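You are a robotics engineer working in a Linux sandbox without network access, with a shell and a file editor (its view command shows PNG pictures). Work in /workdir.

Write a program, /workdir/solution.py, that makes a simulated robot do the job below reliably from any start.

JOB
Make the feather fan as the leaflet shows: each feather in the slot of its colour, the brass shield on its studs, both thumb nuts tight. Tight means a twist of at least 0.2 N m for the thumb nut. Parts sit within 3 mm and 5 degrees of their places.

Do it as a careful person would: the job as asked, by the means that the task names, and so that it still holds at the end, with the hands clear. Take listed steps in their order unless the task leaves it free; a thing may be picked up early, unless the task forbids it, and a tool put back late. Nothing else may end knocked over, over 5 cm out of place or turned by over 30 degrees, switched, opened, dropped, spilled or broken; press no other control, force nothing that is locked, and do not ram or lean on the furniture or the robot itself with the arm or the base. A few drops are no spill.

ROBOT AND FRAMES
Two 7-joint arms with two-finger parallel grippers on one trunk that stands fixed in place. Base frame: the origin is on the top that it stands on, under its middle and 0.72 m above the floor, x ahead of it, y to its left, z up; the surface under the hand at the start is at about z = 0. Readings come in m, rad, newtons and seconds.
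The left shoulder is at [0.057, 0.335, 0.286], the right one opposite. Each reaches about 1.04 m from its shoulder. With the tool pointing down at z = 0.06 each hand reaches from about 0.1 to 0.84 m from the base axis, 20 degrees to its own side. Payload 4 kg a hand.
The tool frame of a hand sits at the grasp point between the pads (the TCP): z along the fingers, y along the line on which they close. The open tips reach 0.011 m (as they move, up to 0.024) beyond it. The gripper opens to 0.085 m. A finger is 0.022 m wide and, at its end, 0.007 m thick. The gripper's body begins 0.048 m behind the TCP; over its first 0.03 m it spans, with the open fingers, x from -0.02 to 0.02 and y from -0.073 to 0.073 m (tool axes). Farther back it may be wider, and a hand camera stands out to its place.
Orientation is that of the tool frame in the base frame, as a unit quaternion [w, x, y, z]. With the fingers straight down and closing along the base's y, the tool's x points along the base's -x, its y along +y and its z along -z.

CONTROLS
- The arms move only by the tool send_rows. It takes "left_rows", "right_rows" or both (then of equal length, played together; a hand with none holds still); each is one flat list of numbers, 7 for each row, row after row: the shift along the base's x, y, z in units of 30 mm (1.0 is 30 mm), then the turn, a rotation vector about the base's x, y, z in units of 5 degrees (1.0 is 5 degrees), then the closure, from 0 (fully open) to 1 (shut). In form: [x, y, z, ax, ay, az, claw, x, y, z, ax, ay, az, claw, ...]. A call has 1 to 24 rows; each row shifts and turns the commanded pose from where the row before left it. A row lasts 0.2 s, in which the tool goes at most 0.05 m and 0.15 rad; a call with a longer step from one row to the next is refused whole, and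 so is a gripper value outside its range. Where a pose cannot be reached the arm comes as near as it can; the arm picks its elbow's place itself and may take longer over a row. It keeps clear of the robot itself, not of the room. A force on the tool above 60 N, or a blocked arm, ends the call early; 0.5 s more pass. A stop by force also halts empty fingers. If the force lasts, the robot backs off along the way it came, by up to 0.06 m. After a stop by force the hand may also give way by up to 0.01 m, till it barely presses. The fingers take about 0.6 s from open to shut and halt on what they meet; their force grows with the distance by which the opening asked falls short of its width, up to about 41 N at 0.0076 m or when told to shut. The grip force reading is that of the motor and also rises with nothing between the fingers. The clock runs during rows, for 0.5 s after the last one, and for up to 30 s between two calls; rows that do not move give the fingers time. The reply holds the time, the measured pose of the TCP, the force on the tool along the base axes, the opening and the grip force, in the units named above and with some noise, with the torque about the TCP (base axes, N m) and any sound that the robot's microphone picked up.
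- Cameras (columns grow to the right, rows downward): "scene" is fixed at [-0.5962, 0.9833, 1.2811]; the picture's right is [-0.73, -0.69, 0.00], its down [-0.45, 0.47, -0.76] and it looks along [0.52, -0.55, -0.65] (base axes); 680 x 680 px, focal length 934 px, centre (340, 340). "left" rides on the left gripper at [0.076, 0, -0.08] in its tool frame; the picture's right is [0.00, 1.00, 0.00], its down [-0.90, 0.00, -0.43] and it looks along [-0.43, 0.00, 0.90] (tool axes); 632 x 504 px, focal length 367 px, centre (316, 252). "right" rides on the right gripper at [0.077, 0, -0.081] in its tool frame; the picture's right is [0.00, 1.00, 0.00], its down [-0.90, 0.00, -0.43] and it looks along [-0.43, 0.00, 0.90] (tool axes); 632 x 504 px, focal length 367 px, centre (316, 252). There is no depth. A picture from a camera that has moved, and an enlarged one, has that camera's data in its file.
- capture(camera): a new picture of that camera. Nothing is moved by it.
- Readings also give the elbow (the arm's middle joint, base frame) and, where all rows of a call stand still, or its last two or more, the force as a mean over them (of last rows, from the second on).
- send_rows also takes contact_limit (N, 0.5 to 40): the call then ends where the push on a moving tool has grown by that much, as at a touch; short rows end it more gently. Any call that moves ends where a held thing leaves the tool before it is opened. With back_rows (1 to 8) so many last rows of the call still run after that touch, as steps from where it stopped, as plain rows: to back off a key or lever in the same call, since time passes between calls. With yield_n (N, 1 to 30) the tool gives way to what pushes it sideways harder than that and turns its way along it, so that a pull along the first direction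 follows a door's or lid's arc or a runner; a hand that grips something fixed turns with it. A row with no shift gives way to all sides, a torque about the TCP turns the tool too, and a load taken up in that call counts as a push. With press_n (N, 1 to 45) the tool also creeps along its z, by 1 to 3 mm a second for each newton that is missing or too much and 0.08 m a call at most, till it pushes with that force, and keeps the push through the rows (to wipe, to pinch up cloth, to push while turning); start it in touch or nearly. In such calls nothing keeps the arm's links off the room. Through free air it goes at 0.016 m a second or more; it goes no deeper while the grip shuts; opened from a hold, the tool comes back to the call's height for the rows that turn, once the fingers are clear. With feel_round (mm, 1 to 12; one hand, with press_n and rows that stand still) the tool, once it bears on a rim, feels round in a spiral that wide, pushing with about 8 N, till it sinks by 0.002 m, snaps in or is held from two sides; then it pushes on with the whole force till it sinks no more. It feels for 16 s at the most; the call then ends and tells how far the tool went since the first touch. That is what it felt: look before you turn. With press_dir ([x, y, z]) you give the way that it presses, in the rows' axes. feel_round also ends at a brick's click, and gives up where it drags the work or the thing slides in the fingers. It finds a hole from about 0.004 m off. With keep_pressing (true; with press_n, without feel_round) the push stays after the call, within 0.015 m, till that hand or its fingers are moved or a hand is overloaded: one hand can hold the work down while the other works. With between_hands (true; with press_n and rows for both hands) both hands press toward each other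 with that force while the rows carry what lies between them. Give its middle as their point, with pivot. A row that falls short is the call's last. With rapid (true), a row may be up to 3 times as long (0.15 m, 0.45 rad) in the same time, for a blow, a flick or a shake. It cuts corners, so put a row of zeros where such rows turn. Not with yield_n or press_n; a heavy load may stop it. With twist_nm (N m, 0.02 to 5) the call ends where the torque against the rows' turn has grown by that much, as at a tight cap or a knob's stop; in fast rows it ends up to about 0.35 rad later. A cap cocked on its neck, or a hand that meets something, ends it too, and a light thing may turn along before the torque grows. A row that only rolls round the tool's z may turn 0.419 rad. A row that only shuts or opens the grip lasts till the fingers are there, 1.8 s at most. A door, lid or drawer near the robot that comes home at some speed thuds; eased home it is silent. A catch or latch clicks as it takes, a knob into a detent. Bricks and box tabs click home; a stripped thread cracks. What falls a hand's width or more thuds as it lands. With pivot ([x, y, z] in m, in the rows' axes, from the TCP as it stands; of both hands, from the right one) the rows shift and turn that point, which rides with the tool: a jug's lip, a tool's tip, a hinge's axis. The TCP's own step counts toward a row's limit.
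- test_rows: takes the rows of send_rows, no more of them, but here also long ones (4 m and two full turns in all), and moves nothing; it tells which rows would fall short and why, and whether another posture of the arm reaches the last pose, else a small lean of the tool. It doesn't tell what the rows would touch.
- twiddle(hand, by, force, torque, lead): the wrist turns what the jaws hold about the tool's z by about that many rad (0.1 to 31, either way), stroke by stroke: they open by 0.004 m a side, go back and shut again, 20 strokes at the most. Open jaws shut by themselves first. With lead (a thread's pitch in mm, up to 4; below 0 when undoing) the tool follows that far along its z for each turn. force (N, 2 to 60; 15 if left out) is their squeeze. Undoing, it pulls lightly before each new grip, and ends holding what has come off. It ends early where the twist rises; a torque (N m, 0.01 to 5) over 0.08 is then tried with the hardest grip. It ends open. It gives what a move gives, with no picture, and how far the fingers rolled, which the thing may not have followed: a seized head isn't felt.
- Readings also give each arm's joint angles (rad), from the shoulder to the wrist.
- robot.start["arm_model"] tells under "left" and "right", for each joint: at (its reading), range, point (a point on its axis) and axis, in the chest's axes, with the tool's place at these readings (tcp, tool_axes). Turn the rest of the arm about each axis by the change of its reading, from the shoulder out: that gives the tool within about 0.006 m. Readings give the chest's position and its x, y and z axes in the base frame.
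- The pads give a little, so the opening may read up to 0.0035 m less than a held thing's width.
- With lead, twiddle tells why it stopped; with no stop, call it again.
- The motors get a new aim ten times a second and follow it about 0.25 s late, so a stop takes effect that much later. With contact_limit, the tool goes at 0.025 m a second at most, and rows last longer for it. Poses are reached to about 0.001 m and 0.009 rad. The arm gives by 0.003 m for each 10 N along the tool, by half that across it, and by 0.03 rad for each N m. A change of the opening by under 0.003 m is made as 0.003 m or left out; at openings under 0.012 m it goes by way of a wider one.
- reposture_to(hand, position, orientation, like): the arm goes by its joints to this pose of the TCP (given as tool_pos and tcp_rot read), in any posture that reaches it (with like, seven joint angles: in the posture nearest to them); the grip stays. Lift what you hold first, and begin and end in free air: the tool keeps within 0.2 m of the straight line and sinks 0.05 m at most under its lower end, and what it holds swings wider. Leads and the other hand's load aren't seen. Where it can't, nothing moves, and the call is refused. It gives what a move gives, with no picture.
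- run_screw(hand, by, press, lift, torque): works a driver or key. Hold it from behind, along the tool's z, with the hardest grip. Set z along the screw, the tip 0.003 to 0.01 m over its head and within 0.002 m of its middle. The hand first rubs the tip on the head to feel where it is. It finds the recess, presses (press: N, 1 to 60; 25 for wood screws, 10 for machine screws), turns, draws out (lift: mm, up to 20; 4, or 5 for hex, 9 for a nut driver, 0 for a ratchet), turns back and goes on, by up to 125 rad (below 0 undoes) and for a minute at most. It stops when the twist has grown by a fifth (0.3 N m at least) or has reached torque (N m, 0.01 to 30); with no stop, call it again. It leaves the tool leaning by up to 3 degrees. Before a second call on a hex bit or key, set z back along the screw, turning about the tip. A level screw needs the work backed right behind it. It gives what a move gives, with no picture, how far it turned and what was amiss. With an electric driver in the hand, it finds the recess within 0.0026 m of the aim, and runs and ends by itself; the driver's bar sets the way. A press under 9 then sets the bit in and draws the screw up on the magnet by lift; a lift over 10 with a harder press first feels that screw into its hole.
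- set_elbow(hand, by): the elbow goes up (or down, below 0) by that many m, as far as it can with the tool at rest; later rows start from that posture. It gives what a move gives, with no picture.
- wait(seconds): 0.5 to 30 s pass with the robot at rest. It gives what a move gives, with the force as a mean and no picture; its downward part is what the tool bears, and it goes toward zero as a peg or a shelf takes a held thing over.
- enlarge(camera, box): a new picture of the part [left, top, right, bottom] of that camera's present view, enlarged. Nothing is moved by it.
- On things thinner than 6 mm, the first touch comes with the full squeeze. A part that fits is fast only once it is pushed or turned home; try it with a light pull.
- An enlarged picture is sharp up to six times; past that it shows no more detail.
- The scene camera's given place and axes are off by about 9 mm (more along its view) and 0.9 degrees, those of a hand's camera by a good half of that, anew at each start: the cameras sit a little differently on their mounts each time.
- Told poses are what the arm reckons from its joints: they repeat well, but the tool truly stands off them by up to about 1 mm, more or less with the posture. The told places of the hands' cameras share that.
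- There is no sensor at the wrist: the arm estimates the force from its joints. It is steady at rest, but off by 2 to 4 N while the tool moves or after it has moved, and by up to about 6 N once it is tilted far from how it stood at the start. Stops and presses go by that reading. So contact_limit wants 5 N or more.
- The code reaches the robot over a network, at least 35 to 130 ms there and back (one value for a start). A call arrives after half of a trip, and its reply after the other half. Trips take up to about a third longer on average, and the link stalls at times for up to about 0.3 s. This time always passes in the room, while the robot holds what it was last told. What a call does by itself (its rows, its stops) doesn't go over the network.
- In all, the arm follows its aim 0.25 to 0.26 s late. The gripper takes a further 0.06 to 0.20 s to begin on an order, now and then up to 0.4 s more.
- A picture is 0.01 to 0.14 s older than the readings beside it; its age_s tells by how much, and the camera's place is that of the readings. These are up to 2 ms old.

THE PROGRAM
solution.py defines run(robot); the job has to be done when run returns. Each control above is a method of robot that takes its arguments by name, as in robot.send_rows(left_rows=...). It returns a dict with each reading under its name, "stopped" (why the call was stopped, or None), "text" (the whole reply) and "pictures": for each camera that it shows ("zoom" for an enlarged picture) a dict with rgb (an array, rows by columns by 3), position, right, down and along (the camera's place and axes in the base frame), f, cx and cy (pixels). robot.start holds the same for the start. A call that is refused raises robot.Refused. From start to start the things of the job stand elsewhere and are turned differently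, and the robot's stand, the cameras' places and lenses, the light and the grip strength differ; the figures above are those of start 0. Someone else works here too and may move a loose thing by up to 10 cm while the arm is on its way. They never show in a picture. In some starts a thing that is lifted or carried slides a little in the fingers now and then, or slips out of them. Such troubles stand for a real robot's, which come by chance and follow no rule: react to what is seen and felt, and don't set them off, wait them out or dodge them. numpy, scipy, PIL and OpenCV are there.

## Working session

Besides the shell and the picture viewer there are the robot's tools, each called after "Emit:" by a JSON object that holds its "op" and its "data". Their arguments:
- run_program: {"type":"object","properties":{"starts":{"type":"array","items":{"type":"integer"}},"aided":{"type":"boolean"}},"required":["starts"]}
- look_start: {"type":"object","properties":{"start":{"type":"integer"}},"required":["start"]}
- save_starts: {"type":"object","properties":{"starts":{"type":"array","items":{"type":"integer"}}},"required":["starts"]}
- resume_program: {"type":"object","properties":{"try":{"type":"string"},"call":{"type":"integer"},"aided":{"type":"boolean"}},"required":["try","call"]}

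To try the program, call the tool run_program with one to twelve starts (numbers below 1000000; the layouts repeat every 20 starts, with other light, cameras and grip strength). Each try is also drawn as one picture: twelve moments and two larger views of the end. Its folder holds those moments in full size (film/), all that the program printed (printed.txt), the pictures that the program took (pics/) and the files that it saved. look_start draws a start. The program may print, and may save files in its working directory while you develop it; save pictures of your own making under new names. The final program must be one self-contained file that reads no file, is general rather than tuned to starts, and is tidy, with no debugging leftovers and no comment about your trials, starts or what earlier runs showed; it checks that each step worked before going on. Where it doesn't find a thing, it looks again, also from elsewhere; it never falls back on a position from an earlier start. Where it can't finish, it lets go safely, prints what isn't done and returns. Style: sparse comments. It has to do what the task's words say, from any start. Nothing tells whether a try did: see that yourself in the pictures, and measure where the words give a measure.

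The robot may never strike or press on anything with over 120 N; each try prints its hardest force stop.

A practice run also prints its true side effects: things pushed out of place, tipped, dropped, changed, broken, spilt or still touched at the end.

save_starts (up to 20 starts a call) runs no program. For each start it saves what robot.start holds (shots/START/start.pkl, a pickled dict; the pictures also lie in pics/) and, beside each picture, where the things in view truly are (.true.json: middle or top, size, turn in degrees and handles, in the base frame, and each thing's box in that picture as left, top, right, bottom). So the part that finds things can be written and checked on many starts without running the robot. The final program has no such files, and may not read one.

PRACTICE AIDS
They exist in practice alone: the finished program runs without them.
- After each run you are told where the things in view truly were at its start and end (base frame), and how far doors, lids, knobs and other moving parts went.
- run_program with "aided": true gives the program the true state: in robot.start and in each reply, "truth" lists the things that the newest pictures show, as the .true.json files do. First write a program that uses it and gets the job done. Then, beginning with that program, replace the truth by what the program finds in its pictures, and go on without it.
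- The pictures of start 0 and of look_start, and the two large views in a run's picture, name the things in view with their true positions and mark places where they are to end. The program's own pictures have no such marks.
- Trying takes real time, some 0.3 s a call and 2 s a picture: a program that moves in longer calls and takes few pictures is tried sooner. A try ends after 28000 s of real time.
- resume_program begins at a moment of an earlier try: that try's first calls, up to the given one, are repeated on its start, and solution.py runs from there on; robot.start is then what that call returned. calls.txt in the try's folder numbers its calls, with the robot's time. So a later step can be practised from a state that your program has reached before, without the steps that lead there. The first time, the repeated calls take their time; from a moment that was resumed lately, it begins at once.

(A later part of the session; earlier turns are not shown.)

```bash
cd /workdir/dev; cat k1.py w1.py
```

```text
"""Builds the feather fan: the long row, the short row, the shield, the two thumb nuts."""
from collections import Counter, namedtuple
from functools import cache
from heapq import heappop, heappush
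from itertools import combinations_with_replacement, count, islice, product

import cv2
import numpy as np
from scipy.ndimage import gaussian_filter1d
from scipy.optimize import least_squares
from scipy.sparse.csgraph import shortest_path
from scipy.spatial import ConvexHull
from scipy.spatial.distance import cdist
from scipy.spatial.transform import Rotation as Rot

HANDS = ('left', 'right')
OTHER = {'left': 'right', 'right': 'left'}
SIDE = {'left': 1, 'right': -1}
X, Y, Z = np.eye(3)
inv = np.linalg.inv
norm = np.linalg.norm


class Mishap(Exception):
    """A step did not work."""


class NoWay(Mishap):
    """An arm cannot get to a pose."""


# ---- geometry

def unit(v):
    return v / norm(v, axis=-1, keepdims=True)


def frame(R=np.eye(3), p=(0, 0, 0)):
    T = np.eye(4)
    T[:3, :3], T[:3, 3] = R, p
    return T


def shift(x=0., y=0., z=0.):
    return frame(p=(x, y, z))


def turn(axis, deg):
    return frame(Rot.from_rotvec(np.radians(deg) * axis).as_matrix())


def nudge(v):
    return frame(Rot.from_rotvec(v[3:6]).as_matrix(), v[:3])


def apply(T, points):
    return np.asarray(points) @ T[:3, :3].T + T[:3, 3]


def level(T, height):
    return shift(*T[:2, 3], height) @ turn(Z, np.degrees(np.arctan2(T[1, 0], T[0, 0])))


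def pointing(heading, tilt):
    """Tool leaning by tilt from the vertical, its fingers toward heading, its camera underneath."""
    return turn(Z, heading) @ turn(Y, 180 - tilt)


def balls(points, radius):
    points = np.reshape(points, (-1, 3))
    return np.c_[points, np.broadcast_to(radius, len(points))]


def rod(a, b, radius, n):
    return balls(np.linspace(a, b, n), radius)


def slab(xs, ys, top, radius):
    axes = [np.linspace(a + radius, b - radius, int((b - a) / radius / 1.4) + 1) for a, b in (xs, ys)]
    return balls(np.stack(np.meshgrid(*axes, top - radius), -1), radius)


def placed(T, shape):
    return np.c_[apply(T, shape[:, :3]), shape[:, 3]]


def ball_gap(centres, radii, shape):
    """Least distance, up to 5 cm, between each set of balls and a shape."""
    gaps, radii = [], np.reshape(radii, (-1, 1))
    for points in centres:
        low, high = (points - radii).min(0) - .05, (points + radii).max(0) + .05
        near = shape[((shape[:, :3] + shape[:, 3:] > low) & (shape[:, :3] - shape[:, 3:] < high)).all(1)]
        gaps.append((cdist(points, near[:, :3]) - near[:, 3] - radii).min(initial=.05))
    return np.array(gaps)


# ---- the robot's body

MAST = np.vstack([rod((0, 0, .03), (0, 0, .09), .055, 2), rod((-.07, 0, .1), (.09, 0, .1), .035, 6),
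                  rod((0, 0, .09), (-.144, 0, .715), .028, 20), rod((-.144, 0, .715), (-.14, 0, .87), .035, 5),
                  rod((-.14, 0, .87), (0, 0, .83), .07, 4)])
LINK_RADII = np.repeat([.05, .052, .048, .045], [6, 12, 10, 4])
HAND_BALLS = np.array([[0, 0, -.02, .07], [.02, 0, -.08, .09], [.02, 0, -.14, .09]])
CAMERA = frame(np.c_[Y, unit(np.array([-.9, 0, -.43])), unit(np.array([-.43, 0, .9]))], (.076, 0, -.08))


def fingertip(opening):
    return np.sqrt(.0575 ** 2 - (opening / 2 - .0055) ** 2) - .033


def hand_boxes(opening):
    h, tip = opening / 2, fingertip(opening)
    finger = [(.011, h, h + .0065, tip - .006, tip),
              (.011, h, h + .013, tip - .0375, tip - .006),
              (.0135, h, h + .022, tip - .046, tip - .0375),
              (.0195, max(0, h - .012), h + .032, tip - .064, tip - .046),
              (.0195, 0, max(.052, h + .031), tip - .078, tip - .064),
              (.0195, 0, max(.063, h + .028), -.095, tip - .078)]
    boxes = [(-x, x, *sorted((s * a, s * b)), c, d) for x, a, b, c, d in finger for s in (-1, 1)]
    boxes += [(-.0375, .0375, -.0425, .0425, -.15, -.075), (-.055, -.03, -.02, .02, -.125, -.083),
              (.03, .1, -.047, .047, -.125, -.078), (-.045, .085, -.05, .05, -.185, -.125)]
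    return np.reshape(boxes, (-1, 3, 2))


def hand_gap(T, opening, shape, floor):
    """Least distance between the hand, at each of the poses T, and a set of balls."""
    boxes = hand_boxes(opening)
    middle, half = boxes.mean(2), np.diff(boxes)[..., 0] / 2
    T = np.reshape(T, (-1, 4, 4))
    local = (shape[:, :3] - T[:, None, :3, 3]) @ T[:, :3, :3]
    i, j = np.nonzero((np.abs(local - [.02, 0, -.08]) - shape[:, 3:] < [.11, .105, .135]).all(2))
    d = np.abs(local[i, j, None] - middle) - half
    d = norm(np.maximum(d, 0), axis=2) + np.minimum(d.max(2), 0)
    gap = (T[:, 2, :3] @ middle.T - np.abs(T[:, 2, :3]) @ half.T).min(1) + T[:, 2, 3] - floor
    np.minimum.at(gap, i, d.min(1) - shape[j, 3])
    return np.minimum(gap, .03)


class Arm:
    """Kinematics of one arm, for many postures at once."""

    def __init__(self, start, hand):
        model, chest = start['arm_model'][hand], np.array(start['chest position'])
        self.at, self.axis = np.array(model['at']), unit(np.array(model['axis']))
        self.low, self.high = np.array(model['range']).T
        self.point = np.array(model['point']) + chest
        self.tool = frame(Rot.from_matrix(np.array(model['tool_axes']).T).as_matrix(), model['tcp'] + chest)
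        self.cross = np.array([np.cross(np.eye(3), a) for a in self.axis])
        self.seeds = np.random.default_rng(0).uniform(self.low, self.high, (96, 7)) * [1, .5, 1, 1, 1, .8, 1]

    def forward(self, q):
        d = (np.atleast_2d(q) - self.at)[..., None, None]
        turns = np.eye(3) + np.sin(d) * self.cross + (1 - np.cos(d)) * (self.cross @ self.cross)
        T = np.tile(np.eye(4), (len(d), 1, 1))
        points, axes = np.empty((2, len(d), 7, 3))
        R, t = T[:, :3, :3], T[:, :3, 3]
        for i in range(7):
            points[:, i], axes[:, i] = R @ self.point[i] + t, R @ self.axis[i]
            R = R @ turns[:, i]
            t = points[:, i] - R @ self.point[i]
        T[:, :3, :3], T[:, :3, 3] = R, t
        T = T @ self.tool
        return T, points, np.concatenate([np.cross(axes, T[:, None, :3, 3] - points), .3 * axes], 2)

    def inverse(self, goal, q, steps=20):
        q = np.array(np.atleast_2d(q), float)
        for _ in range(steps):
            T, _, J = self.forward(q)
            spin = Rot.from_matrix(goal[..., :3, :3] @ T[:, :3, :3].transpose(0, 2, 1)).as_rotvec()
            error = np.c_[goal[..., :3, 3] - T[:, :3, 3], .3 * spin]
            good = norm(error, axis=1) < 1e-4
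            if good.all():
                break
            dq = (J @ np.linalg.solve(J.transpose(0, 2, 1) @ J + 1e-4 * np.eye(6), error[..., None]))[..., 0]
            q += dq * np.minimum(1, .6 / (np.abs(dq).max(1, keepdims=True) + 1e-9))
        return q, good

    def ease(self, q):
        """1 where every joint is far enough from its stops for the arm to follow rows calmly."""
        slack = np.minimum(q - self.low, self.high - q)
        return (slack / [.4, .4, .4, .12, .4, .3, .4]).min(-1)

    def agility(self, q):
        return np.linalg.svd(self.forward(q)[2], compute_uv=False)[:, -1] / .06

    def links(self, q):
        T, points, _ = self.forward(q)
        shoulder, elbow, wrist = points[:, 1], points[:, 3], points[:, 5]
        flange = T[:, :3, 3] - .19 * T[:, :3, 2]
        spans = [(shoulder * [1, 1, 0], shoulder, 6), (shoulder, elbow, 12), (elbow, wrist, 10), (wrist, flange, 4)]
        return T, np.concatenate([np.linspace(a, b, n + 1, axis=1)[:, 1:] for a, b, n in spans], 1)


class Load:
    """What a hand holds, with its pose in the tool frame."""

    def __init__(self, part, pose, width):
        self.part, self.shape, self.pose, self.width, self.shelved = part, part.shape, pose, width, False


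class Rig:
    """Both arms, with what they hold."""

    def __init__(self, robot):
        self.robot, self.state = robot, robot.start
        self.arms = {h: Arm(robot.start, h) for h in HANDS}
        self.asked = {h: self.opening(h) for h in HANDS}
        self.load = dict.fromkeys(HANDS)
        self.aim, self.setbacks = None, []
        self.random = np.random.default_rng(0)

    def joints(self, hand):
        return np.array(self.state[hand + '_joint angles'])

    def pose(self, hand):
        w, x, y, z = self.state[hand + '_tcp_rot']
        return frame(Rot.from_quat([x, y, z, w]).as_matrix(), self.state[hand + '_tool_pos'])

    def opening(self, hand):
        return self.state[hand + '_opening']

    def body(self, hand, q):
        T, links = self.arms[hand].links(q)
        return np.vstack([balls(links[0], LINK_RADII), [[*links[0, 5], .065]], placed(T[0], HAND_BALLS)])

    def link_gap(self, links, world):
        """links: for each posture, one or more sets of the balls that make up the arm."""
        links = links[..., 8:, :].reshape(len(links), -1, 3)
        radii = np.resize(LINK_RADII[8:], links.shape[1])
        room = np.minimum(links - [-.35, -.9, 0], [.9, .9, 1.4] - links).min(2) - radii
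        return np.minimum(ball_gap(links, radii, world), room.min(1)) - .01

    def postures(self, hand, path, world):
        """Postures at the first pose of a path, for each a grade (1 if it follows the path with ease) and where its
        links pass. A path that has gone wrong more than once grades lower, so that another one gets its turn."""
        arm, none = self.arms[hand], (np.zeros((0, 7)), np.zeros(0), None)
        spans = [norm(apply(T, [0, 0, -.31]) - arm.point[1]) for T in path]
        if min(spans) < .245 or max(spans) > .73:
            return none
        q, good = arm.inverse(path[0], np.vstack([arm.seeds, self.joints(hand)]))
        q = (q + np.pi) % (2 * np.pi) - np.pi
        q = first = q[good & (arm.ease(q) > .1)]
        if not len(q):
            return none
        grade, links = np.ones(len(q)), []
        for T in path:
            q, good = arm.inverse(T, q, 8)
            grade = np.min([grade, good, arm.ease(q), arm.agility(q)], 0)
            links.append(arm.links(q)[1])
        links = np.stack(links, 1)
        grade = np.minimum(grade, self.link_gap(links, world) / .015)
        failures = sum(h == hand and norm((T - path[0]) * [1, 1, 1, 8]) < .16 for h, T in self.setbacks)
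        return first[grade > 0], grade[grade > 0] * .6 ** max(0, failures - 1), links[grade > 0]

    def route(self, hand, goal, world):
        """Postures that lead to the goal on straight lines of the joints."""
        arm, start, load = self.arms[hand], self.joints(hand), self.load[hand]
        near = np.vstack([world, self.body(hand, start)[:6]])

        def gaps(q):
            T, links = arm.links(q)
            gap = np.minimum(hand_gap(T, self.opening(hand), near, BOARD), self.link_gap(links, world))
            if load:
                held = apply(load.pose, load.shape[:, :3]) @ T[:, :3, :3].transpose(0, 2, 1) + T[:, None, :3, 3]
                gap = np.min([gap, ball_gap(held, load.shape[:, 3], near), held[..., 2].min(1) - BOARD], 0)
            return gap, T[:, :3, 3]

        end_gaps, ends = gaps([start, goal])

        def free(q):
            gap, p = gaps(q)
            need = (end_gaps - .003 + .1 * norm(p[:, None] - ends, axis=2)).min(1)
            return gap > np.minimum(need, load.part.berth if load else .022), p

        def passable(a, b, stray):
            for n in (7, int(np.abs(b - a) @ [.7, .7, .5, .5, .35, .35, .1] / .02) + 3):
                ok, p = free(np.linspace(a, b, n))
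                line = np.linspace(p[0], p[-1], n)
                if not ok.all() or norm(p - line, axis=1).max() > stray or p[:, 2].min() < line[:, 2].min() - .04:
                    return False
            return True

        if passable(start, goal, .05 if load else .15):
            return [goal]
        for spread, stray in ((.1, .04), (.25, .05), (.5, .08), (.9, .15)):
            t = np.clip(self.random.uniform(-.1, 1.1, (200, 1)), 0, 1)
            via = start + t * (goal - start) + self.random.normal(0, spread, (200, 7)) * self.random.random((200, 1))
            T = arm.forward(via)[0]
            T[:, :3, 3] = ends[0] + t * (ends[1] - ends[0]) + self.random.normal(0, stray / 2, (200, 3))
            T[:, 2, 3] += self.random.uniform(0, .2, 200)
            via = arm.inverse(T, via, 5)[0]
            nodes = np.vstack([start, goal, via[(arm.ease(via) > .1) & (arm.agility(via) > .4) & free(via)[0]]])
            p = arm.forward(nodes)[0][:, :3, 3]
            cost = np.abs(nodes[:, None] - nodes).max(2) + 4 * norm(p[:, None] - p, axis=2) + .3
            tested = set()
            for _ in range(150):
                before = shortest_path(cost, indices=0, return_predecessors=True)[1]
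                if before[1] < 0:
                    break
                way = [1]
                while way[0]:
                    way.insert(0, before[way[0]])
                for edge in zip(way, way[1:]):
                    if edge not in tested and not passable(*nodes[list(edge)], stray if load else .15):
                        cost[edge] = cost[edge[::-1]] = 0
                        break
                    tested.add(edge)
                else:
                    return nodes[way[1:]]
        return None

    def take_up(self, hand, goals, world):
        """Brings the arm into the first of the postures to which it finds a way."""
        world = np.vstack([world, self.body(OTHER[hand], self.joints(OTHER[hand]))])
        routes = (self.route(hand, goal, world) for goal in goals)
        return any(route is not None and all(self.reposture(hand, via) for via in route) for route in routes)

    def travel(self, hand, path, world, then=None):
        """Brings the tool to the first pose of a path, in a posture that suits it and the path that comes next."""
        beside = np.vstack([world, self.body(OTHER[hand], self.joints(OTHER[hand]))])
        self.aim = hand, path[0]
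        q, grade, _ = self.postures(hand, path, beside)
        if len(q):
            merit = 3 * grade + 2 * self.arms[hand].forward(q)[1][:, 3, 2] - .1 * np.abs(q[:, [0, 2]]).sum(1)
            merit -= (.6 if self.load[hand] else .25) * np.abs(q - self.joints(hand)).max(1)
            later, grade, _ = self.postures(hand, then, beside) if then else ((), (), ())
            if len(later):
                merit += (3 * grade - .6 * np.abs(q[:, None] - later).max(2)).max(1)
            q = q[np.argsort(-merit)[:5]]
        if not self.take_up(hand, q, world):
            raise NoWay(f'the {hand} arm finds no way to {np.round(path[0][:3, 3], 2)}')

    def reposture(self, hand, q, splits=2):
        T = self.arms[hand].forward(q)[0][0]
        x, y, z, w = Rot.from_matrix(T[:3, :3]).as_quat().tolist()
        try:
            self.take_in(self.robot.reposture_to(hand=hand, position=T[:3, 3].tolist(), orientation=[w, x, y, z],
                                                 like=q.tolist()))
        except self.robot.Refused:
            return splits > 0 and all(self.reposture(hand, via, splits - 1) for via in ((self.joints(hand) + q) / 2, q))
        if self.state['stopped']:
            raise Mishap(f'the {hand} arm was stopped on its way')
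        return norm(self.pose(hand)[:3, 3] - T[:3, 3]) < .01

    def take_in(self, reply):
        self.state = reply
        for hand, load in self.load.items():
            if load and abs(self.opening(hand) - load.width) > .0018:
                load.width = self.opening(hand)
                raise Mishap(f'the {load.part.name} slipped in the {hand} hand')

    def send(self, hand, rows, **options):
        claw = np.clip(1 - self.asked[hand] / .085, 0, 1)
        for i in range(0, len(rows), 24):
            flat = [float(v) for row in rows[i:i + 24] for v in (*row, claw)]
            self.take_in(self.robot.send_rows(**{hand + '_rows': flat}, **options))
            if self.state['stopped']:
                return False
        return True

    def glide(self, hand, *poses, step=.015, opening=None, **options):
        """Sets the opening, then goes on straight lines through the poses; False if the move was stopped."""
        rows, here = [], self.pose(hand)
        if opening is not None:
            self.asked[hand], rows = opening, [np.zeros(6)]
        for T in poses:
            move, spin = T[:3, 3] - here[:3, 3], Rot.from_matrix(T[:3, :3] @ here[:3, :3].T).as_rotvec()
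            n = int(max(norm(move) / step, norm(spin) / .145)) + 1
            rows += [np.r_[move / .03, spin / np.radians(5)] / n] * n
            here = T
        return self.send(hand, rows, **options)

    def reach_for(self, hand, goal):
        """Creeps toward the goal; False if it touches first. The force reading wavers, so a touch has to be felt twice."""
        return any(self.glide(hand, goal, step=.0015, contact_limit=limit) for limit in (6, 7))

    def open(self, hand, opening):
        self.load[hand] = None
        if self.asked[hand] != opening:
            self.glide(hand, opening=opening)

    def seize(self, hand, part, pose, grasp):
        if norm((pose @ grasp - self.pose(hand))[:3, 3]) > .005:
            raise Mishap(f'the {hand} hand does not get to the {part.name}')
        self.glide(hand, opening=0)
        if abs(self.opening(hand) - part.width) > .002:
            raise Mishap(f'the {hand} hand missed the {part.name}')
        self.load[hand] = Load(part, inv(self.pose(hand)) @ pose, self.opening(hand))

    def move(self, hand, by, step=.008, **options):
        return self.glide(hand, shift(*by) @ self.pose(hand), step=step, **options)


# ---- the parts, in metres; a feather's frame lies where its tang enters a slot, z along the quill

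BOARD, RACK, MARBLE = .009, .0315, .031
ARCH_AXIS, ARCH_RADIUS, TANG = .007, .074, .0205
ROWS = ((.0492, {-40: 'red', -24: 'green', -8: 'brown', 8: 'brown', 24: 'green', 40: 'red'}),
        (.0192, {-32: 'yellow', -16: 'blue', 0: 'white', 16: 'blue', 32: 'yellow'}))
LENGTH = dict(red=.1545, green=.1545, brown=.1545, yellow=.1095, blue=.1095, white=.1095)
STUDS, STUD_TOP = np.array([[-.038, -.068, MARBLE], [-.038, .068, MARBLE]]), .047
SHIELD_SEAT, NUT_HEIGHT, NUT_SEAT, PITCH = shift(-.032, 0, MARBLE), .013, .0465, .001


def on_arch(x, angle, radius=ARCH_RADIUS):
    return shift(x, 0, ARCH_AXIS) @ turn(X, -angle) @ shift(z=radius)


STEM = np.vstack([rod((0, 0, .008), (0, 0, .023), .006, 4), rod((0, 0, .003 - TANG), (0, 0, 0), .003, 4)])


def feather_shape(colour):
    length, parts = LENGTH[colour], [STEM]
    for z in np.arange(.03, length, .006):
        half = min(.017, .006 + .031 * (z - .028) / (length - .028), .008 + .6 * (length - z)) - .0015
        parts.append(rod((0, -half, z), (0, half, z), .0015, 5))
    return np.vstack(parts)


RACK_SHAPE = slab((-.012, .012), (-.02, .02), 0, .006)
FOOT_SHAPE = np.vstack([slab((-.065, .065), (-.12, .12), MARBLE, .008)]
                       + [placed(on_arch(0, a), rod((.014, 0, -.006), (.054, 0, -.006), .006, 6)) for a in range(-70, 71, 7)]
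                       + [rod(s, s + .013 * Z, .003, 4) for s in STUDS])
SHIELD_SHAPE = np.vstack([slab((-.02, .032), (-.082, .082), .003, .0045), rod((0, 0, .005), (0, 0, .012), .009, 2)]
                         + [placed(turn(X, a), rod((.0305, 0, .02), (.0305, 0, .045), .003, 5)) for a in range(-90, 91, 12)])
NUT_SHAPE = balls([[.0065 * np.cos(a), .0065 * np.sin(a), -.0065] for a in np.arange(6) * np.pi / 3], .0065)


def feather_grasp(heading, tilt, reach=.011):
    """The tool in a feather's frame: the pads hold the collar and pass under the vane."""
    return shift(z=.025) @ pointing(heading, tilt) @ shift(.011, 0, reach - .025)


def low_grasp(heading, tilt):
    """For a lying feather: the fingertips reach only just past its axis."""
    return feather_grasp(heading, tilt, .005 / np.sin(np.radians(tilt)))


def shield_grasp(heading, tilt):
    return shift(z=.006) @ pointing(heading, tilt) @ shift(z=-.0235)


def nut_grasp(heading, tilt, depth=.009):
    return shift(z=-depth) @ pointing(heading, tilt) @ shift(z=-.023)


GRASP_OPENING, RELEASE_OPENING = .02, .0155
# where a lying feather can be pinched: how far from the collar's middle, how thick it is there, at which tilts
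PINCHES = ((0, .0117, (30, 38, 45, 60, 90)), (-.01, .0117, (45, 60, 90)), (.009, .0117, (90,)), (-.028, .0062, (60, 90)))
PADS = shift(-.008, 0, .019)
GRASPS = [(heading, tilt) for headings, tilts in (((-15, 15, 165, 195), (30, 25, 35, 22)),
                                                  ((-105, -75, 75, 105), (35, 30, 42)),
                                                  ((-45, 45, 135, 225), (35, 40, 45)))
          for tilt in tilts for heading in headings]
BRASS_GRASPS = [(side * heading, tilt) for tilt in (8, 0, 16, 28)
                for heading in (15, 30, 45, 60, 0, *range(75, 181, 15)) for side in (-1, 1)]


def feather_path(seat, grasp):
    """Tool poses: standing off, over the slot, in the slot, and drawn back from the collar."""
    return [seat @ shift(z=.035) @ grasp @ shift(z=-.055), seat @ shift(z=TANG + .005) @ grasp, seat @ grasp,
            seat @ grasp @ shift(z=-.028)]


def approach(tool):
    return [shift(z=.06) @ tool @ shift(z=-.04), tool @ shift(z=-.025), tool]


def laid_down(grasp):
    """How a feather is laid on the table from this grasp: nearly level, its vane as flat as the hand allows."""
    heading = np.degrees(np.arctan2(grasp[1, 2], grasp[0, 2]))
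    roll = np.clip((heading + 90) % 180 - 90, -45, 45) - heading
    return shift(-.06, 0, .004) @ turn(Y, 75) @ shift(z=TANG) @ turn(Z, roll)


class Socket:
    """A slot of the arch (with its colour and angle) or a hole in a rack."""

    def __init__(self, pose, colour=None, angle=0, holds=None):
        self.pose, self.colour, self.angle, self.holds = pose, colour, angle, holds

    def feather_pose(self):
        sag = 3.4 * np.sign(self.angle)
        return self.pose @ shift(z=-.01) @ turn(X, -sag) @ shift(z=.01)
```

```bash
cd /workdir/dev; cat v1.py v2.py
```

```text
# ---- seeing

BINS = 121
# hue, its tolerance, and the least saturation
PAINTS = dict(red=(3, 11, .4), brown=(26, 6, .43), brass=(42, 8, .35), yellow=(51, 9, .35), green=(128, 22, .3),
              blue=(220, 20, .3), wood=(33, 8, .2))


def likeness(rgb, paint):
    hsv = cv2.cvtColor(np.float32(rgb).reshape(1, -1, 3), cv2.COLOR_RGB2HSV).reshape(rgb.shape)
    hue, saturation, value = np.moveaxis(hsv, -1, 0)
    if paint == 'dark':
        return np.clip(1.6 - 7 * value, 0, 1)
    if paint == 'shade':
        return 1 - value
    if paint in ('white', 'grey'):
        return np.clip(1.8 - 6 * saturation, 0, 1) * np.clip(6 * value - .6, 0, 1)
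    middle, tolerance, least = PAINTS[paint]
    off = ((hue - middle + 180) % 360 - 180) / tolerance
    like = np.exp(-off ** 4) * np.clip(.5 + 4 * (saturation - least), 0, 1)
    if paint == 'brass':
        glare = np.clip(6 * value - 3.4, 0, 1) * np.clip(3 * value - 2.3 + 8 * (rgb[..., 1] - rgb[..., 2]), 0, 1)
        return np.maximum(like, glare)
    return like


def colour_cast(rgb):
    pixels = rgb[::4, ::4].reshape(-1, 3).astype(float)
    tint = np.log(pixels[(pixels.min(1) > 30) & (pixels.max(1) < 250)])
    tint -= tint.mean(1, keepdims=True)
    grey = np.zeros(3)
    for reach in (.3, .2, .12, .08, .06, .06):
        grey = np.median(tint[norm(tint - grey, axis=1) < reach], 0)
    return np.exp(grey)


class Solid:
    """A convex piece of a part, or a flat mark on it that is seen from the side it faces."""

    def __init__(self, points, paint=None, facing=None):
        self.points, self.paint, self.facing = np.reshape(points, (-1, 3)), paint, facing
        self.planes = None if facing is not None else np.unique(ConvexHull(self.points).equations.round(7), axis=0)

    def hides(self, eye, points):
        height = self.planes[:, :3] @ eye + self.planes[:, 3] + .0002
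        slope = (points - eye) @ self.planes[:, :3].T
        cross = -height / np.where(np.abs(slope) < 1e-12, 1e-12, slope)
        return np.where(slope < 0, cross, 0).max(1) < np.where(slope >= 0, cross, 1).min(1)


def lathe(*profile):
    return np.array([[r * np.cos(a), r * np.sin(a), z] for r, z in profile for a in np.arange(24) * np.pi / 12])


def ring(radius, z=0., n=8):
    return lathe((radius, z))[::24 // n]


def box(xs, ys, zs):
    return np.array(list(product(xs, ys, zs)))


def mark(T, points, paint):
    return Solid(apply(T, points), paint, T[:3, 2])


def facets(points, paint):
    """A convex solid as its flat faces, so that the creases between them count as edges."""
    return [Solid(points[np.abs(points @ plane[:3] + plane[3]) < 1e-6], paint, plane[:3]) for plane in Solid(points).planes]


class Picture:
    def __init__(self, data, hand, mount, cast):
        self.hand = hand
        rgb = data['rgb'] / cast / 255
        # A burnt-out channel is brighter than it reads.
        rgb = np.where(data['rgb'] > 245, np.maximum(rgb, rgb[..., 1:2] * [1.08, 1, 1]), rgb)
        self.rgb = cv2.GaussianBlur(np.float32(rgb), None, .7)
        self.told = frame(Rot.from_matrix(np.c_[data['right'], data['down'], data['along']]).as_matrix(), data['position'])
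        self.pose, self.f, self.centre = self.told @ mount, data['f'], np.array([data['cx'], data['cy']]) - .5
        self.clear = np.pad(np.ones(np.array(self.rgb.shape[:2]) - 6, np.uint8), 3)
        self.maps = {}

    def hide(self, solids, pose):
        for solid in solids:
            points = apply(pose, solid.points)
            if apply(inv(self.pose), points)[:, 2].min() > .005:
                cv2.fillConvexPoly(self.clear, cv2.convexHull(np.int32(self.project(points).round())), 0)
        self.maps = {}
        return self

    def map(self, paint):
        if paint not in self.maps:
            like, value = likeness(self.rgb, paint), self.rgb.mean(2)
            if paint == 'brass':
                # Where brass mirrors a lamp it has the lamp's colour.
                like = np.maximum(like, np.clip(4 * (value / np.percentile(value, 70) - 1.55), 0, 1))
            if paint == 'white':
                around = cv2.medianBlur(np.uint8(200 * value), 2 * int(self.f / 9) + 1) / 200
                like = like * np.clip(4 * (value / (around + .02) - 1), 0, 1)
            self.maps[paint] = cv2.GaussianBlur(np.float32(like), None, 1.2) * self.clear
        return self.maps[paint]

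    def pixels(self, points):
        u, v = np.moveaxis(self.project(points) + .5, -1, 0)
        return np.clip(v, 0, self.clear.shape[0] - 1).astype(int), np.clip(u, 0, self.clear.shape[1] - 1).astype(int)

    def project(self, points):
        local = (points - self.pose[:3, 3]) @ self.pose[:3, :3]
        return self.f * local[..., :2] / np.maximum(local[..., 2:], 1e-3) + self.centre

    def outline(self, solids, pose):
        """Points on the visible edges of the solids, their outward normals in the picture, and their solids."""
        eye, found = apply(inv(pose), self.pose[:3, 3]), []
        for index, solid in enumerate(solids):
            if solid.facing is None or unit(eye - solid.points.mean(0)) @ solid.facing > .15:
                pixels = self.project(apply(pose, solid.points))
                hull = cv2.convexHull(np.float32(pixels), returnPoints=False)[:, 0]
                hull = np.r_[hull, hull[0]]
                sides = np.diff(pixels[hull], axis=0)
                way = np.r_[0, np.cumsum(norm(sides, axis=1))]
                n = int(np.clip(way[-1] / 7, 10, 80))
                stops = (np.arange(n) + .5) / n * way[-1]
                points = np.stack([np.interp(stops, way, axis) for axis in solid.points[hull].T], 1)
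                normals = unit(sides[np.searchsorted(way, stops) - 1]) @ [[0, -1], [1, 0]]
                found.append(np.c_[points, normals, np.full(n, index)])
        found = np.vstack(found + [np.zeros((0, 6))])
        points = apply(pose, found[:, :3])
        seen = self.clear[self.pixels(points)] > 0
        for index, solid in enumerate(solids):
            if solid.facing is None:
                seen &= ~solid.hides(eye, found[:, :3]) | (found[:, 5] == index)
        return points[seen], found[seen, 3:5], found[seen, 5].astype(int)

    def edges(self, points, normals, reach, paints):
        """How much like the edge of a thing of that paint each place across the outline looks."""
        across = normals[:, None] * (reach[:, None] * np.linspace(-1, 1, BINS))[..., None]
        line = np.float32(self.project(points)[:, None] + across)
        along = np.float32(normals[:, None, ::-1] * [-1, 1])
        rgb = sum(cv2.remap(self.rgb, line + k * along, None, cv2.INTER_LINEAR, borderMode=cv2.BORDER_REPLICATE)
                  for k in (-3, -1.5, 0, 1.5, 3)) / 5
        smooth = gaussian_filter1d(rgb, 3, axis=1, mode='nearest')
        step = 8 * norm(gaussian_filter1d(rgb, 3, axis=1, order=1, mode='nearest'), axis=2) / (smooth.mean(2) + .15)
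        step /= step.max(1, keepdims=True) + .06
        inside = smooth[:, np.maximum(np.arange(BINS) - 9, 0)]
        for paint in set(paints) - {None}:
            step[paints == paint] *= .3 + .7 * likeness(inside[paints == paint], paint)
        return step


def align(pictures, solids, pose, spread, pivot=None, trust=.3):
    """Fits a part's outline to the pictures. spread tells how far it may be off, along and about the axes of
    the pivot, in mm and degrees. Gives its pose and how well its outline was seen, from 0 to 1."""
    pivot = pose if pivot is None else pivot
    spread = np.array(spread) * np.repeat([.001, np.pi / 180], 3)
    moved = lambda change: pivot @ nudge(change * spread) @ inv(pivot) @ pose
    paints, random = np.array([solid.paint for solid in solids]), np.random.default_rng(0)
    mean, scatter = np.zeros(6), np.eye(6)
    for _ in range(4):
        here, tables, slopes = moved(mean), [], []
        for picture in pictures:
            points, normals, owner = picture.outline(solids, here)
            if len(points):
                steps = [picture.project(apply(moved(mean + d) @ inv(here), points)) for d in .01 * np.eye(6)]
                slope = ((np.array(steps) - picture.project(points)) * normals).sum(2).T * 100
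                reach = np.maximum(3 * np.sqrt(((slope @ scatter) * slope).sum(1)), 9)
                tables.append(picture.edges(points, normals, reach, paints[owner]))
                slopes.append(slope / reach[:, None] * (BINS // 2))
        if not tables:
            return pose, 0.
        table, slope, origin = np.pad(np.vstack(tables), ((0, 0), (1, 1))), np.vstack(slopes), mean
        rows = np.arange(len(table))
        read = lambda change: table[rows, np.clip((change - origin) @ slope.T + BINS / 2 + 1, 0, BINS + 1).astype(int)]
        wide = scatter
        for n in (3000, 600, 400, 300, 300):
            trials = np.vstack([mean, random.multivariate_normal(mean, scatter, n)])
            score = trust * read(trials).sum(1) - (trials ** 2).sum(1) / 2
            best = trials[np.argsort(-score)[:30]]
            mean, scatter = best[:15].mean(0), 1.5 * np.cov(best.T) + .02 * scatter
        scatter = 2 * scatter + .06 * wide
    return moved(mean), read(mean).sum() / (len(rows) + 8)


def best_of(fits):
    return max(fits, key=lambda fit: fit[1], default=(None, 0))


def share(pictures, points, paint):
    """How much of the paint the pictures show at each set of points."""
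    pixels = [picture.pixels(points) for picture in pictures]
    shown = sum(picture.map(paint)[at].mean(-1) for picture, at in zip(pictures, pixels))
    return shown / np.maximum(sum(picture.clear[at].mean(-1) for picture, at in zip(pictures, pixels)), min(len(pictures), 1.5))


def rate(pictures, probes, poses):
    """probes: (points, paint, weight) with the paint that a part shows there, or for a weight below 0 does not."""
    scores = []
    for T in np.array_split(np.float32(poses), len(poses) // 20000 + 1):
        scores.append(sum(weight * share(pictures, points @ T[:, :3, :3].transpose(0, 2, 1) + T[:, None, :3, 3], paint)
                          for points, paint, weight in probes))
    return np.hstack(scores)


def spots(pictures, paint, size, area, heights, n, pitch):
    """The n points of a grid over the area (two corners) that show a patch of the paint, no larger than size."""
    grid = np.stack(np.meshgrid(*[np.arange(a, b, pitch) for a, b in zip(*area)], heights), -1).reshape(-1, 1, 3)
    score = share(pictures, np.float32(grid), paint)
    grid, score = grid[score > .2], score[score > .2]
    return grid[np.argsort(share(pictures, np.float32(grid + ring(size)), paint) - score)[:n], 0]


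def spread_out(places, turns, anchor):
    """Poses that have each of the turns and bring the anchor to each of the places."""
    poses = np.tile(np.array(turns), (len(places), 1, 1, 1))
    poses[..., :3, 3] = places[:, None] - poses[..., :3, :3] @ anchor
    return poses.reshape(-1, 4, 4)


def search(pictures, probes, poses, spread, n):
    """The n best places for a part, with their scores, starting from many poses."""
    random, found = np.random.default_rng(0), []
    spread, middle = np.array(spread) * np.repeat([.001, np.pi / 180], 3), probes[0][0].mean(0)
    ends = np.c_[probes[0][0][[0, -1]], np.ones(2)].T
    apart = lambda a, b: norm((a - b)[..., :3, :] @ ends, axis=-2).max(-1) > .015
    poses = poses[np.argsort(-rate(pictures, probes, poses))] if len(poses) else poses
    while len(poses) and len(found) < 2 * n + 4:
        best, poses = poses[0], poses[apart(poses, poses[0])]
        for scale in .8 ** np.arange(8):
            change = random.normal(0, scale * spread, (200, 6)) * (np.arange(200) > 0)[:, None]
            trials = np.tile(np.eye(4), (200, 1, 1))
            trials[:, :3, :3] = Rot.from_rotvec(change[:, 3:]).as_matrix()
            trials[:, :3, 3] = change[:, :3] + middle - trials[:, :3, :3] @ middle
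            scores = rate(pictures, probes, best @ trials)
            best = best @ trials[scores.argmax()]
        found.append((scores.max(), best))
    found.sort(key=lambda entry: -entry[0])
    return [(score, T) for i, (score, T) in enumerate(found) if all(apart(T, better) for _, better in found[:i])][:n]


def pin_down(pictures, probes, solids, starts, spread):
    """The best fit of a part's outline that is reached from any of several rough poses."""
    fits = []
    for start in starts:
        pose = search(pictures, probes, start[None], 1.5 * np.array(spread), 1)[0][1]
        for scale in (1, .5):
            pose, seen = align(pictures, solids, pose, scale * np.array(spread), pose @ shift(*probes[0][0].mean(0) / 2))
        fits.append((pose, seen))
    return best_of(fits)


# ---- how the parts look

def fingers(opening):
    return [Solid(box(*b)) for b in hand_boxes(opening)[:10] + [-.0007, .0007]]


def vane_edge(colour, margin=0.):
    t, half = np.array([(0, 2.5), (.25, 10), (.4, 14), (.55, 16.2), (.67, 16.6), (.8, 15), (.9, 12), (.97, 8), (1, 3)]).T
    return np.array([[0, side * (h / 1000 + margin), z] for side in (-1, 1)
                     for h, z in zip(half, .028 + t * (LENGTH[colour] - .028))])


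COLLAR_AXIS = np.linspace((0, 0, .007), (0, 0, .022), 3)


def feather_probes(colour):
    edge, outside, collar = vane_edge(colour), vane_edge(colour, .006), COLLAR_AXIS
    return [(np.vstack([collar[:1], edge[[1, 10, 2, 11, 3, 12, 4, 13, 6, 15]] * [1, .55, 1]]), colour, .6), (collar, colour, .4),
            (np.r_[outside[1:8:2], outside[10:17:2], [[0, 0, LENGTH[colour] + .007]]], colour, -.5),
            (np.r_[ring(.012, .012, 4), ring(.012, .03, 4)][1::2], colour, -.3), (-collar[:2], 'white', .2)]


DOTS = [mark(on_arch(x - .007, angle, .0752), lathe((.0032, 0)), colour) for x, row in ROWS for angle, colour in row.items()]
DOT_CENTRES = np.array([dot.points.mean(0) for dot in DOTS])
MOUTH = box((-.0032, .0032), (-.0042, .0042), [0])
ARCH_MARKS = DOTS + [mark(on_arch(x, angle), MOUTH, 'dark') for x, row in ROWS for angle in row]
FOOT_PROBES = [(np.array([m.points.mean(0) for m in ARCH_MARKS if m.paint == paint]), paint, weight)
               for paint, weight in dict(green=.2, blue=.2, yellow=.2, red=.2, dark=.2).items()]
FOOT_PROBES += [(points - [.014, 0, 0], paint, -weight) for points, paint, weight in FOOT_PROBES]
HOLE_MARKS = 2 * [mark(np.eye(4), .94 * MOUTH, None)] + [mark(np.eye(4), box((-.0128, .0128), (-.06, .06), [0]), 'wood')]
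RIM = np.vstack([np.linspace(MOUTH[a], MOUTH[b], 4, endpoint=False) for a, b in ((0, 1), (1, 3), (3, 2), (2, 0))])
HOLE_PROBES = [(np.vstack([.4 * RIM, .75 * RIM]), 'shade', 1), (np.vstack([1.2 * RIM, 1.45 * RIM]), 'shade', -1)]
RACK_PROBES = HOLE_PROBES + [(box((-.01, .01), (-.015, .015), [0]), 'wood', .3), (box((-.016, .016), [0], [0]), 'wood', -.3)]
FOOT_BULK = [Solid(box((-.067, .067), (-.122, .122), (BOARD, MARBLE))),
             Solid([on_arch(x, angle)[:3, 3] for x in (.008, .06) for angle in range(-70, 71, 10)])]
MARBLE_LOOK = Solid(box((-.064, .064), (-.12, .12), (BOARD, MARBLE - .001)), 'white')
STUD_LOOK = [Solid(lathe((.003, 0), (.003, .015), (.0023, .016)) + stud, 'brass') for stud in STUDS]
STUD_IN_SHIELD = Solid(lathe((.003, .0025), (.003, .015), (.0023, .016)), 'brass')

TANG_FACES = facets(np.vstack([box((-.00253, .00253), (-.00353, .00353), (.0039 - TANG, .003)),
                               box((-.0011, .0011), (-.0019, .0019), [-TANG])]), 'grey')
COLLAR = {c: Solid(lathe((.004, .0025), (.006, .00465), (.006, .0255), (.0028, .03)), c) for c in LENGTH}
VANE = {c: Solid(np.vstack([vane_edge(c) + side * .0004 * X for side in (-1, 1)]), c) for c in LENGTH}

SHIELD_LOOK = [Solid(box((-.0197, .032), (-.082, .082), (0, .0025)), 'brass'),
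               Solid([[x, .0463 * np.cos(a), .0026 + .0463 * np.sin(a)] for x in (.029, .032)
                      for a in np.linspace(0, np.pi, 17)], 'brass'),
               Solid(lathe((.009, .009), (.009, .019), (.0063, .022)), 'brass')]
SHIELD_LOOK += [mark(shift(-.006, y, .0025), lathe((.0037, 0)), None) for y in STUDS[:, 1]]
SHIELD_PROBES = [(box((-.015, .005, .024), (-.077, -.04, .04, .077), [.0025]), 'brass', 1),
                 (box([-.026], (-.07, -.03, .03, .07), [0]), 'brass', -.3), (box([.039], (-.07, .07), [0]), 'brass', -.2),
                 (box((-.01, .02), (-.089, .089), [0]), 'brass', -.3), (box([-.006], STUDS[:, 1], [.002]), 'brass', -.2)]
NUT_LOOK = [Solid(lathe((.0123, 0), (.0128, -.001), (.0128, -.008), (.0123, -.009)), 'brass'),
            mark(np.eye(4), lathe((.0123, 0)), 'brass'), mark(np.eye(4), lathe((.0033, 0)), 'dark')]
NUT_PROBES = [(ring(.008), 'brass', .7), (np.zeros((1, 3)), 'dark', .3), (ring(.021, -.004), 'brass', -.6)]
YAWS = [turn(Z, a) for a in range(0, 360, 4)]


def find_foot(pictures, probes, area):
    blue = FOOT_PROBES[1][0][0]
    poses = spread_out(spots(pictures, 'blue', .008, area, [blue[2]], 600, .002), YAWS, blue)
    return search(pictures, probes, poses, (1.5, 1.5, 1.5, 0, 0, 2), 1)


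def find_hole(pictures, pose):
    poses = np.array([pose @ shift(x, y) for x, y in product(np.linspace(-.006, .006, 13), repeat=2)])
    return search(pictures, HOLE_PROBES, poses, (.5, .5, 0, 0, 0, 0), 1)[0][1]


def find_standing(pictures, area, colour):
    probes = [(np.linspace((0, 0, .008), (0, 0, .024), 3), colour, .7), (ring(.0095), 'wood', .3), (ring(.012, .02), colour, -.4)]
    poses = spread_out(spots(pictures, colour, .012, area, [RACK + .018], 3000, .002), [np.eye(4)], .018 * Z)
    return search(pictures, probes, poses, (1, 1, 0, 0, 0, 0), 4)


def find_feather(pictures, area, colour):
    turns = [yaw @ turn(Y, lean) @ turn(Z, roll) for yaw in YAWS[::2]
             for lean, roll in ((30, 45), (55, 0), (75, 0), (90, 0), (110, 0), (55, 90), (75, 90), (95, 90))]
    places = spots(pictures, colour, .025, area, BOARD + np.array([.003, .025, .05, .08, .11]), 600, .005)
    poses = spread_out(places, turns, .65 * LENGTH[colour] * Z)
    return search(pictures, feather_probes(colour), poses[poses[:, 2, 3] > 0], (3, 3, 4, 3, 4, 10), 6)


def find_in_sockets(pictures, sockets, colour):
    """A feather that stands in one of the sockets, if only by the tip of its tang."""
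    poses = [socket.pose @ turn(X, a) @ turn(Y, b) @ shift(z=up)
             for socket, a, b, up in product(sockets, (-14, 0, 14), (-14, 0, 14), (0, .012))]
    return search(pictures, feather_probes(colour), np.array(poses), (1, 1, 2, 2, 2, 3), 1)


def find_shield(pictures, area):
    places = spots(pictures, 'brass', .04, area, BOARD + np.array([.0025, .0105, .025, .04]), 2000, .006)
    poses = spread_out(places, YAWS, np.array([0, .04, .0025]))
    leans = [np.eye(4), turn(X, 15), turn(X, -15), turn(Y, 22), turn(Y, -22)]
    fits = [pin_down(pictures, SHIELD_PROBES, SHIELD_LOOK, level(T, T[2, 3]) @ leans, (4, 4, 6, 4, 6, 3))
            for score, T in search(pictures, SHIELD_PROBES, poses, (3, 3, 2, 2, 2, 2), 2) if score > .5]
    pose, seen = best_of(fits)
    if seen < .37 or pose[2, 2] < .8:
        return []
    return [level(pose, pose[2, 3]) if pose[2, 2] > .996 else pose]


def find_nuts(pictures, area):
    places = spots(pictures, 'brass', .022, area, NUT_HEIGHT + np.array([0, BOARD, MARBLE]), 6000, .0025)
    found = search(pictures, NUT_PROBES, spread_out(places, [np.eye(4)], .008 * X), (1, 1, 1, 0, 0, 0), 4)
    fits = [align(pictures, NUT_LOOK, T, (2, 2, 2, 0, 0, 0)) for score, T in found if score > .42]
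    return [pose for pose, seen in fits if seen > .28]


# berth: the room it is given when carried; retakes: grasps that serve once it has been laid at the origin
Part = namedtuple('Part', 'name shape width berth retakes look colour number find rest', defaults=[None] * 4)
FEATHERS = {colour: Part(f'{colour} feather', feather_shape(colour), .0117, .022,
                         [turn(Z, yaw) @ shift(-.04, 0, .007) @ turn(Y, 90) @ low_grasp(0, 38) for yaw in (-8, 8)],
                         TANG_FACES + 2 * [COLLAR[colour]] + [VANE[colour]], colour) for colour in LENGTH}
SHIELD = Part('shield', SHIELD_SHAPE, .0177, .007, [shield_grasp(heading, 8) for heading in (-15, 15)],
              SHIELD_LOOK, None, 1, find_shield, shift(z=.001))
NUT = Part('thumb nut', NUT_SHAPE, .0254, .01, [shift(z=NUT_HEIGHT) @ nut_grasp(heading, 8) for heading in (-30, 30)],
           NUT_LOOK, None, 2, find_nuts, shift(z=NUT_HEIGHT + .001))


def viewpoint(target, heading, tilt, distance):
    return shift(*target) @ pointing(heading, tilt) @ frame(CAMERA[:3, :3]) @ shift(z=-distance) @ inv(CAMERA)


def around(point, reach):
    return point[:2] - reach, point[:2] + reach


class Cameras:
    """The hands' cameras; mount is how far each truly sits off its told place."""

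    def __init__(self, rig):
        self.rig, self.mount, self.cast = rig, dict.fromkeys(HANDS, np.eye(4)), {}

    def take(self, hand, at, size, masks=10):
        robot, tool = self.rig.robot, self.rig.pose(hand)
        lens = robot.start['pictures'][hand]
        whole, local = np.array(lens['rgb'].shape[1::-1]), apply(inv(tool @ CAMERA @ self.mount[hand]), at)
        half = whole / 2 * max(lens['f'] * size / abs(local[2]) / whole[0], 1 / 6)
        if half[0] < .45 * whole[0]:
            middle = np.clip(lens['f'] * local[:2] / local[2] + [lens['cx'], lens['cy']], half, whole - half)
            reply = robot.enlarge(camera=hand, box=np.r_[middle - half, middle + half].astype(int).tolist())
        else:
            reply = robot.capture(camera=hand)
        data, = reply['pictures'].values()
        if hand not in self.cast:
            self.cast[hand] = colour_cast(data['rgb'])
        return Picture(data, hand, self.mount[hand], self.cast[hand]).hide(fingers(self.rig.opening(hand))[:masks], tool)

    def calibrate(self, hand, sightings, foot):
        """Fits the camera's mount and the foot's place to pictures of the coloured dots from several sides."""
        moved = lambda v: foot @ nudge([*v[6:8], 0, 0, 0, v[8]])

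        def errors(v):
            for picture, _ in sightings:
                picture.pose = picture.told @ nudge(v)
            off = [(picture.project(apply(moved(v), DOT_CENTRES)) - dots) / picture.f for picture, dots in sightings]
            return np.r_[250 * np.ravel(off), 30 * v[:3], 20 * v[3:6]]

        best = least_squares(errors, np.zeros(9), x_scale=.01)
        if len(sightings) < 3 or best.fun.std() > .5:
            raise Mishap(f'the {hand} camera has no good views of the foot')
        self.mount[hand] = nudge(best.x)
        return moved(best.x)
```

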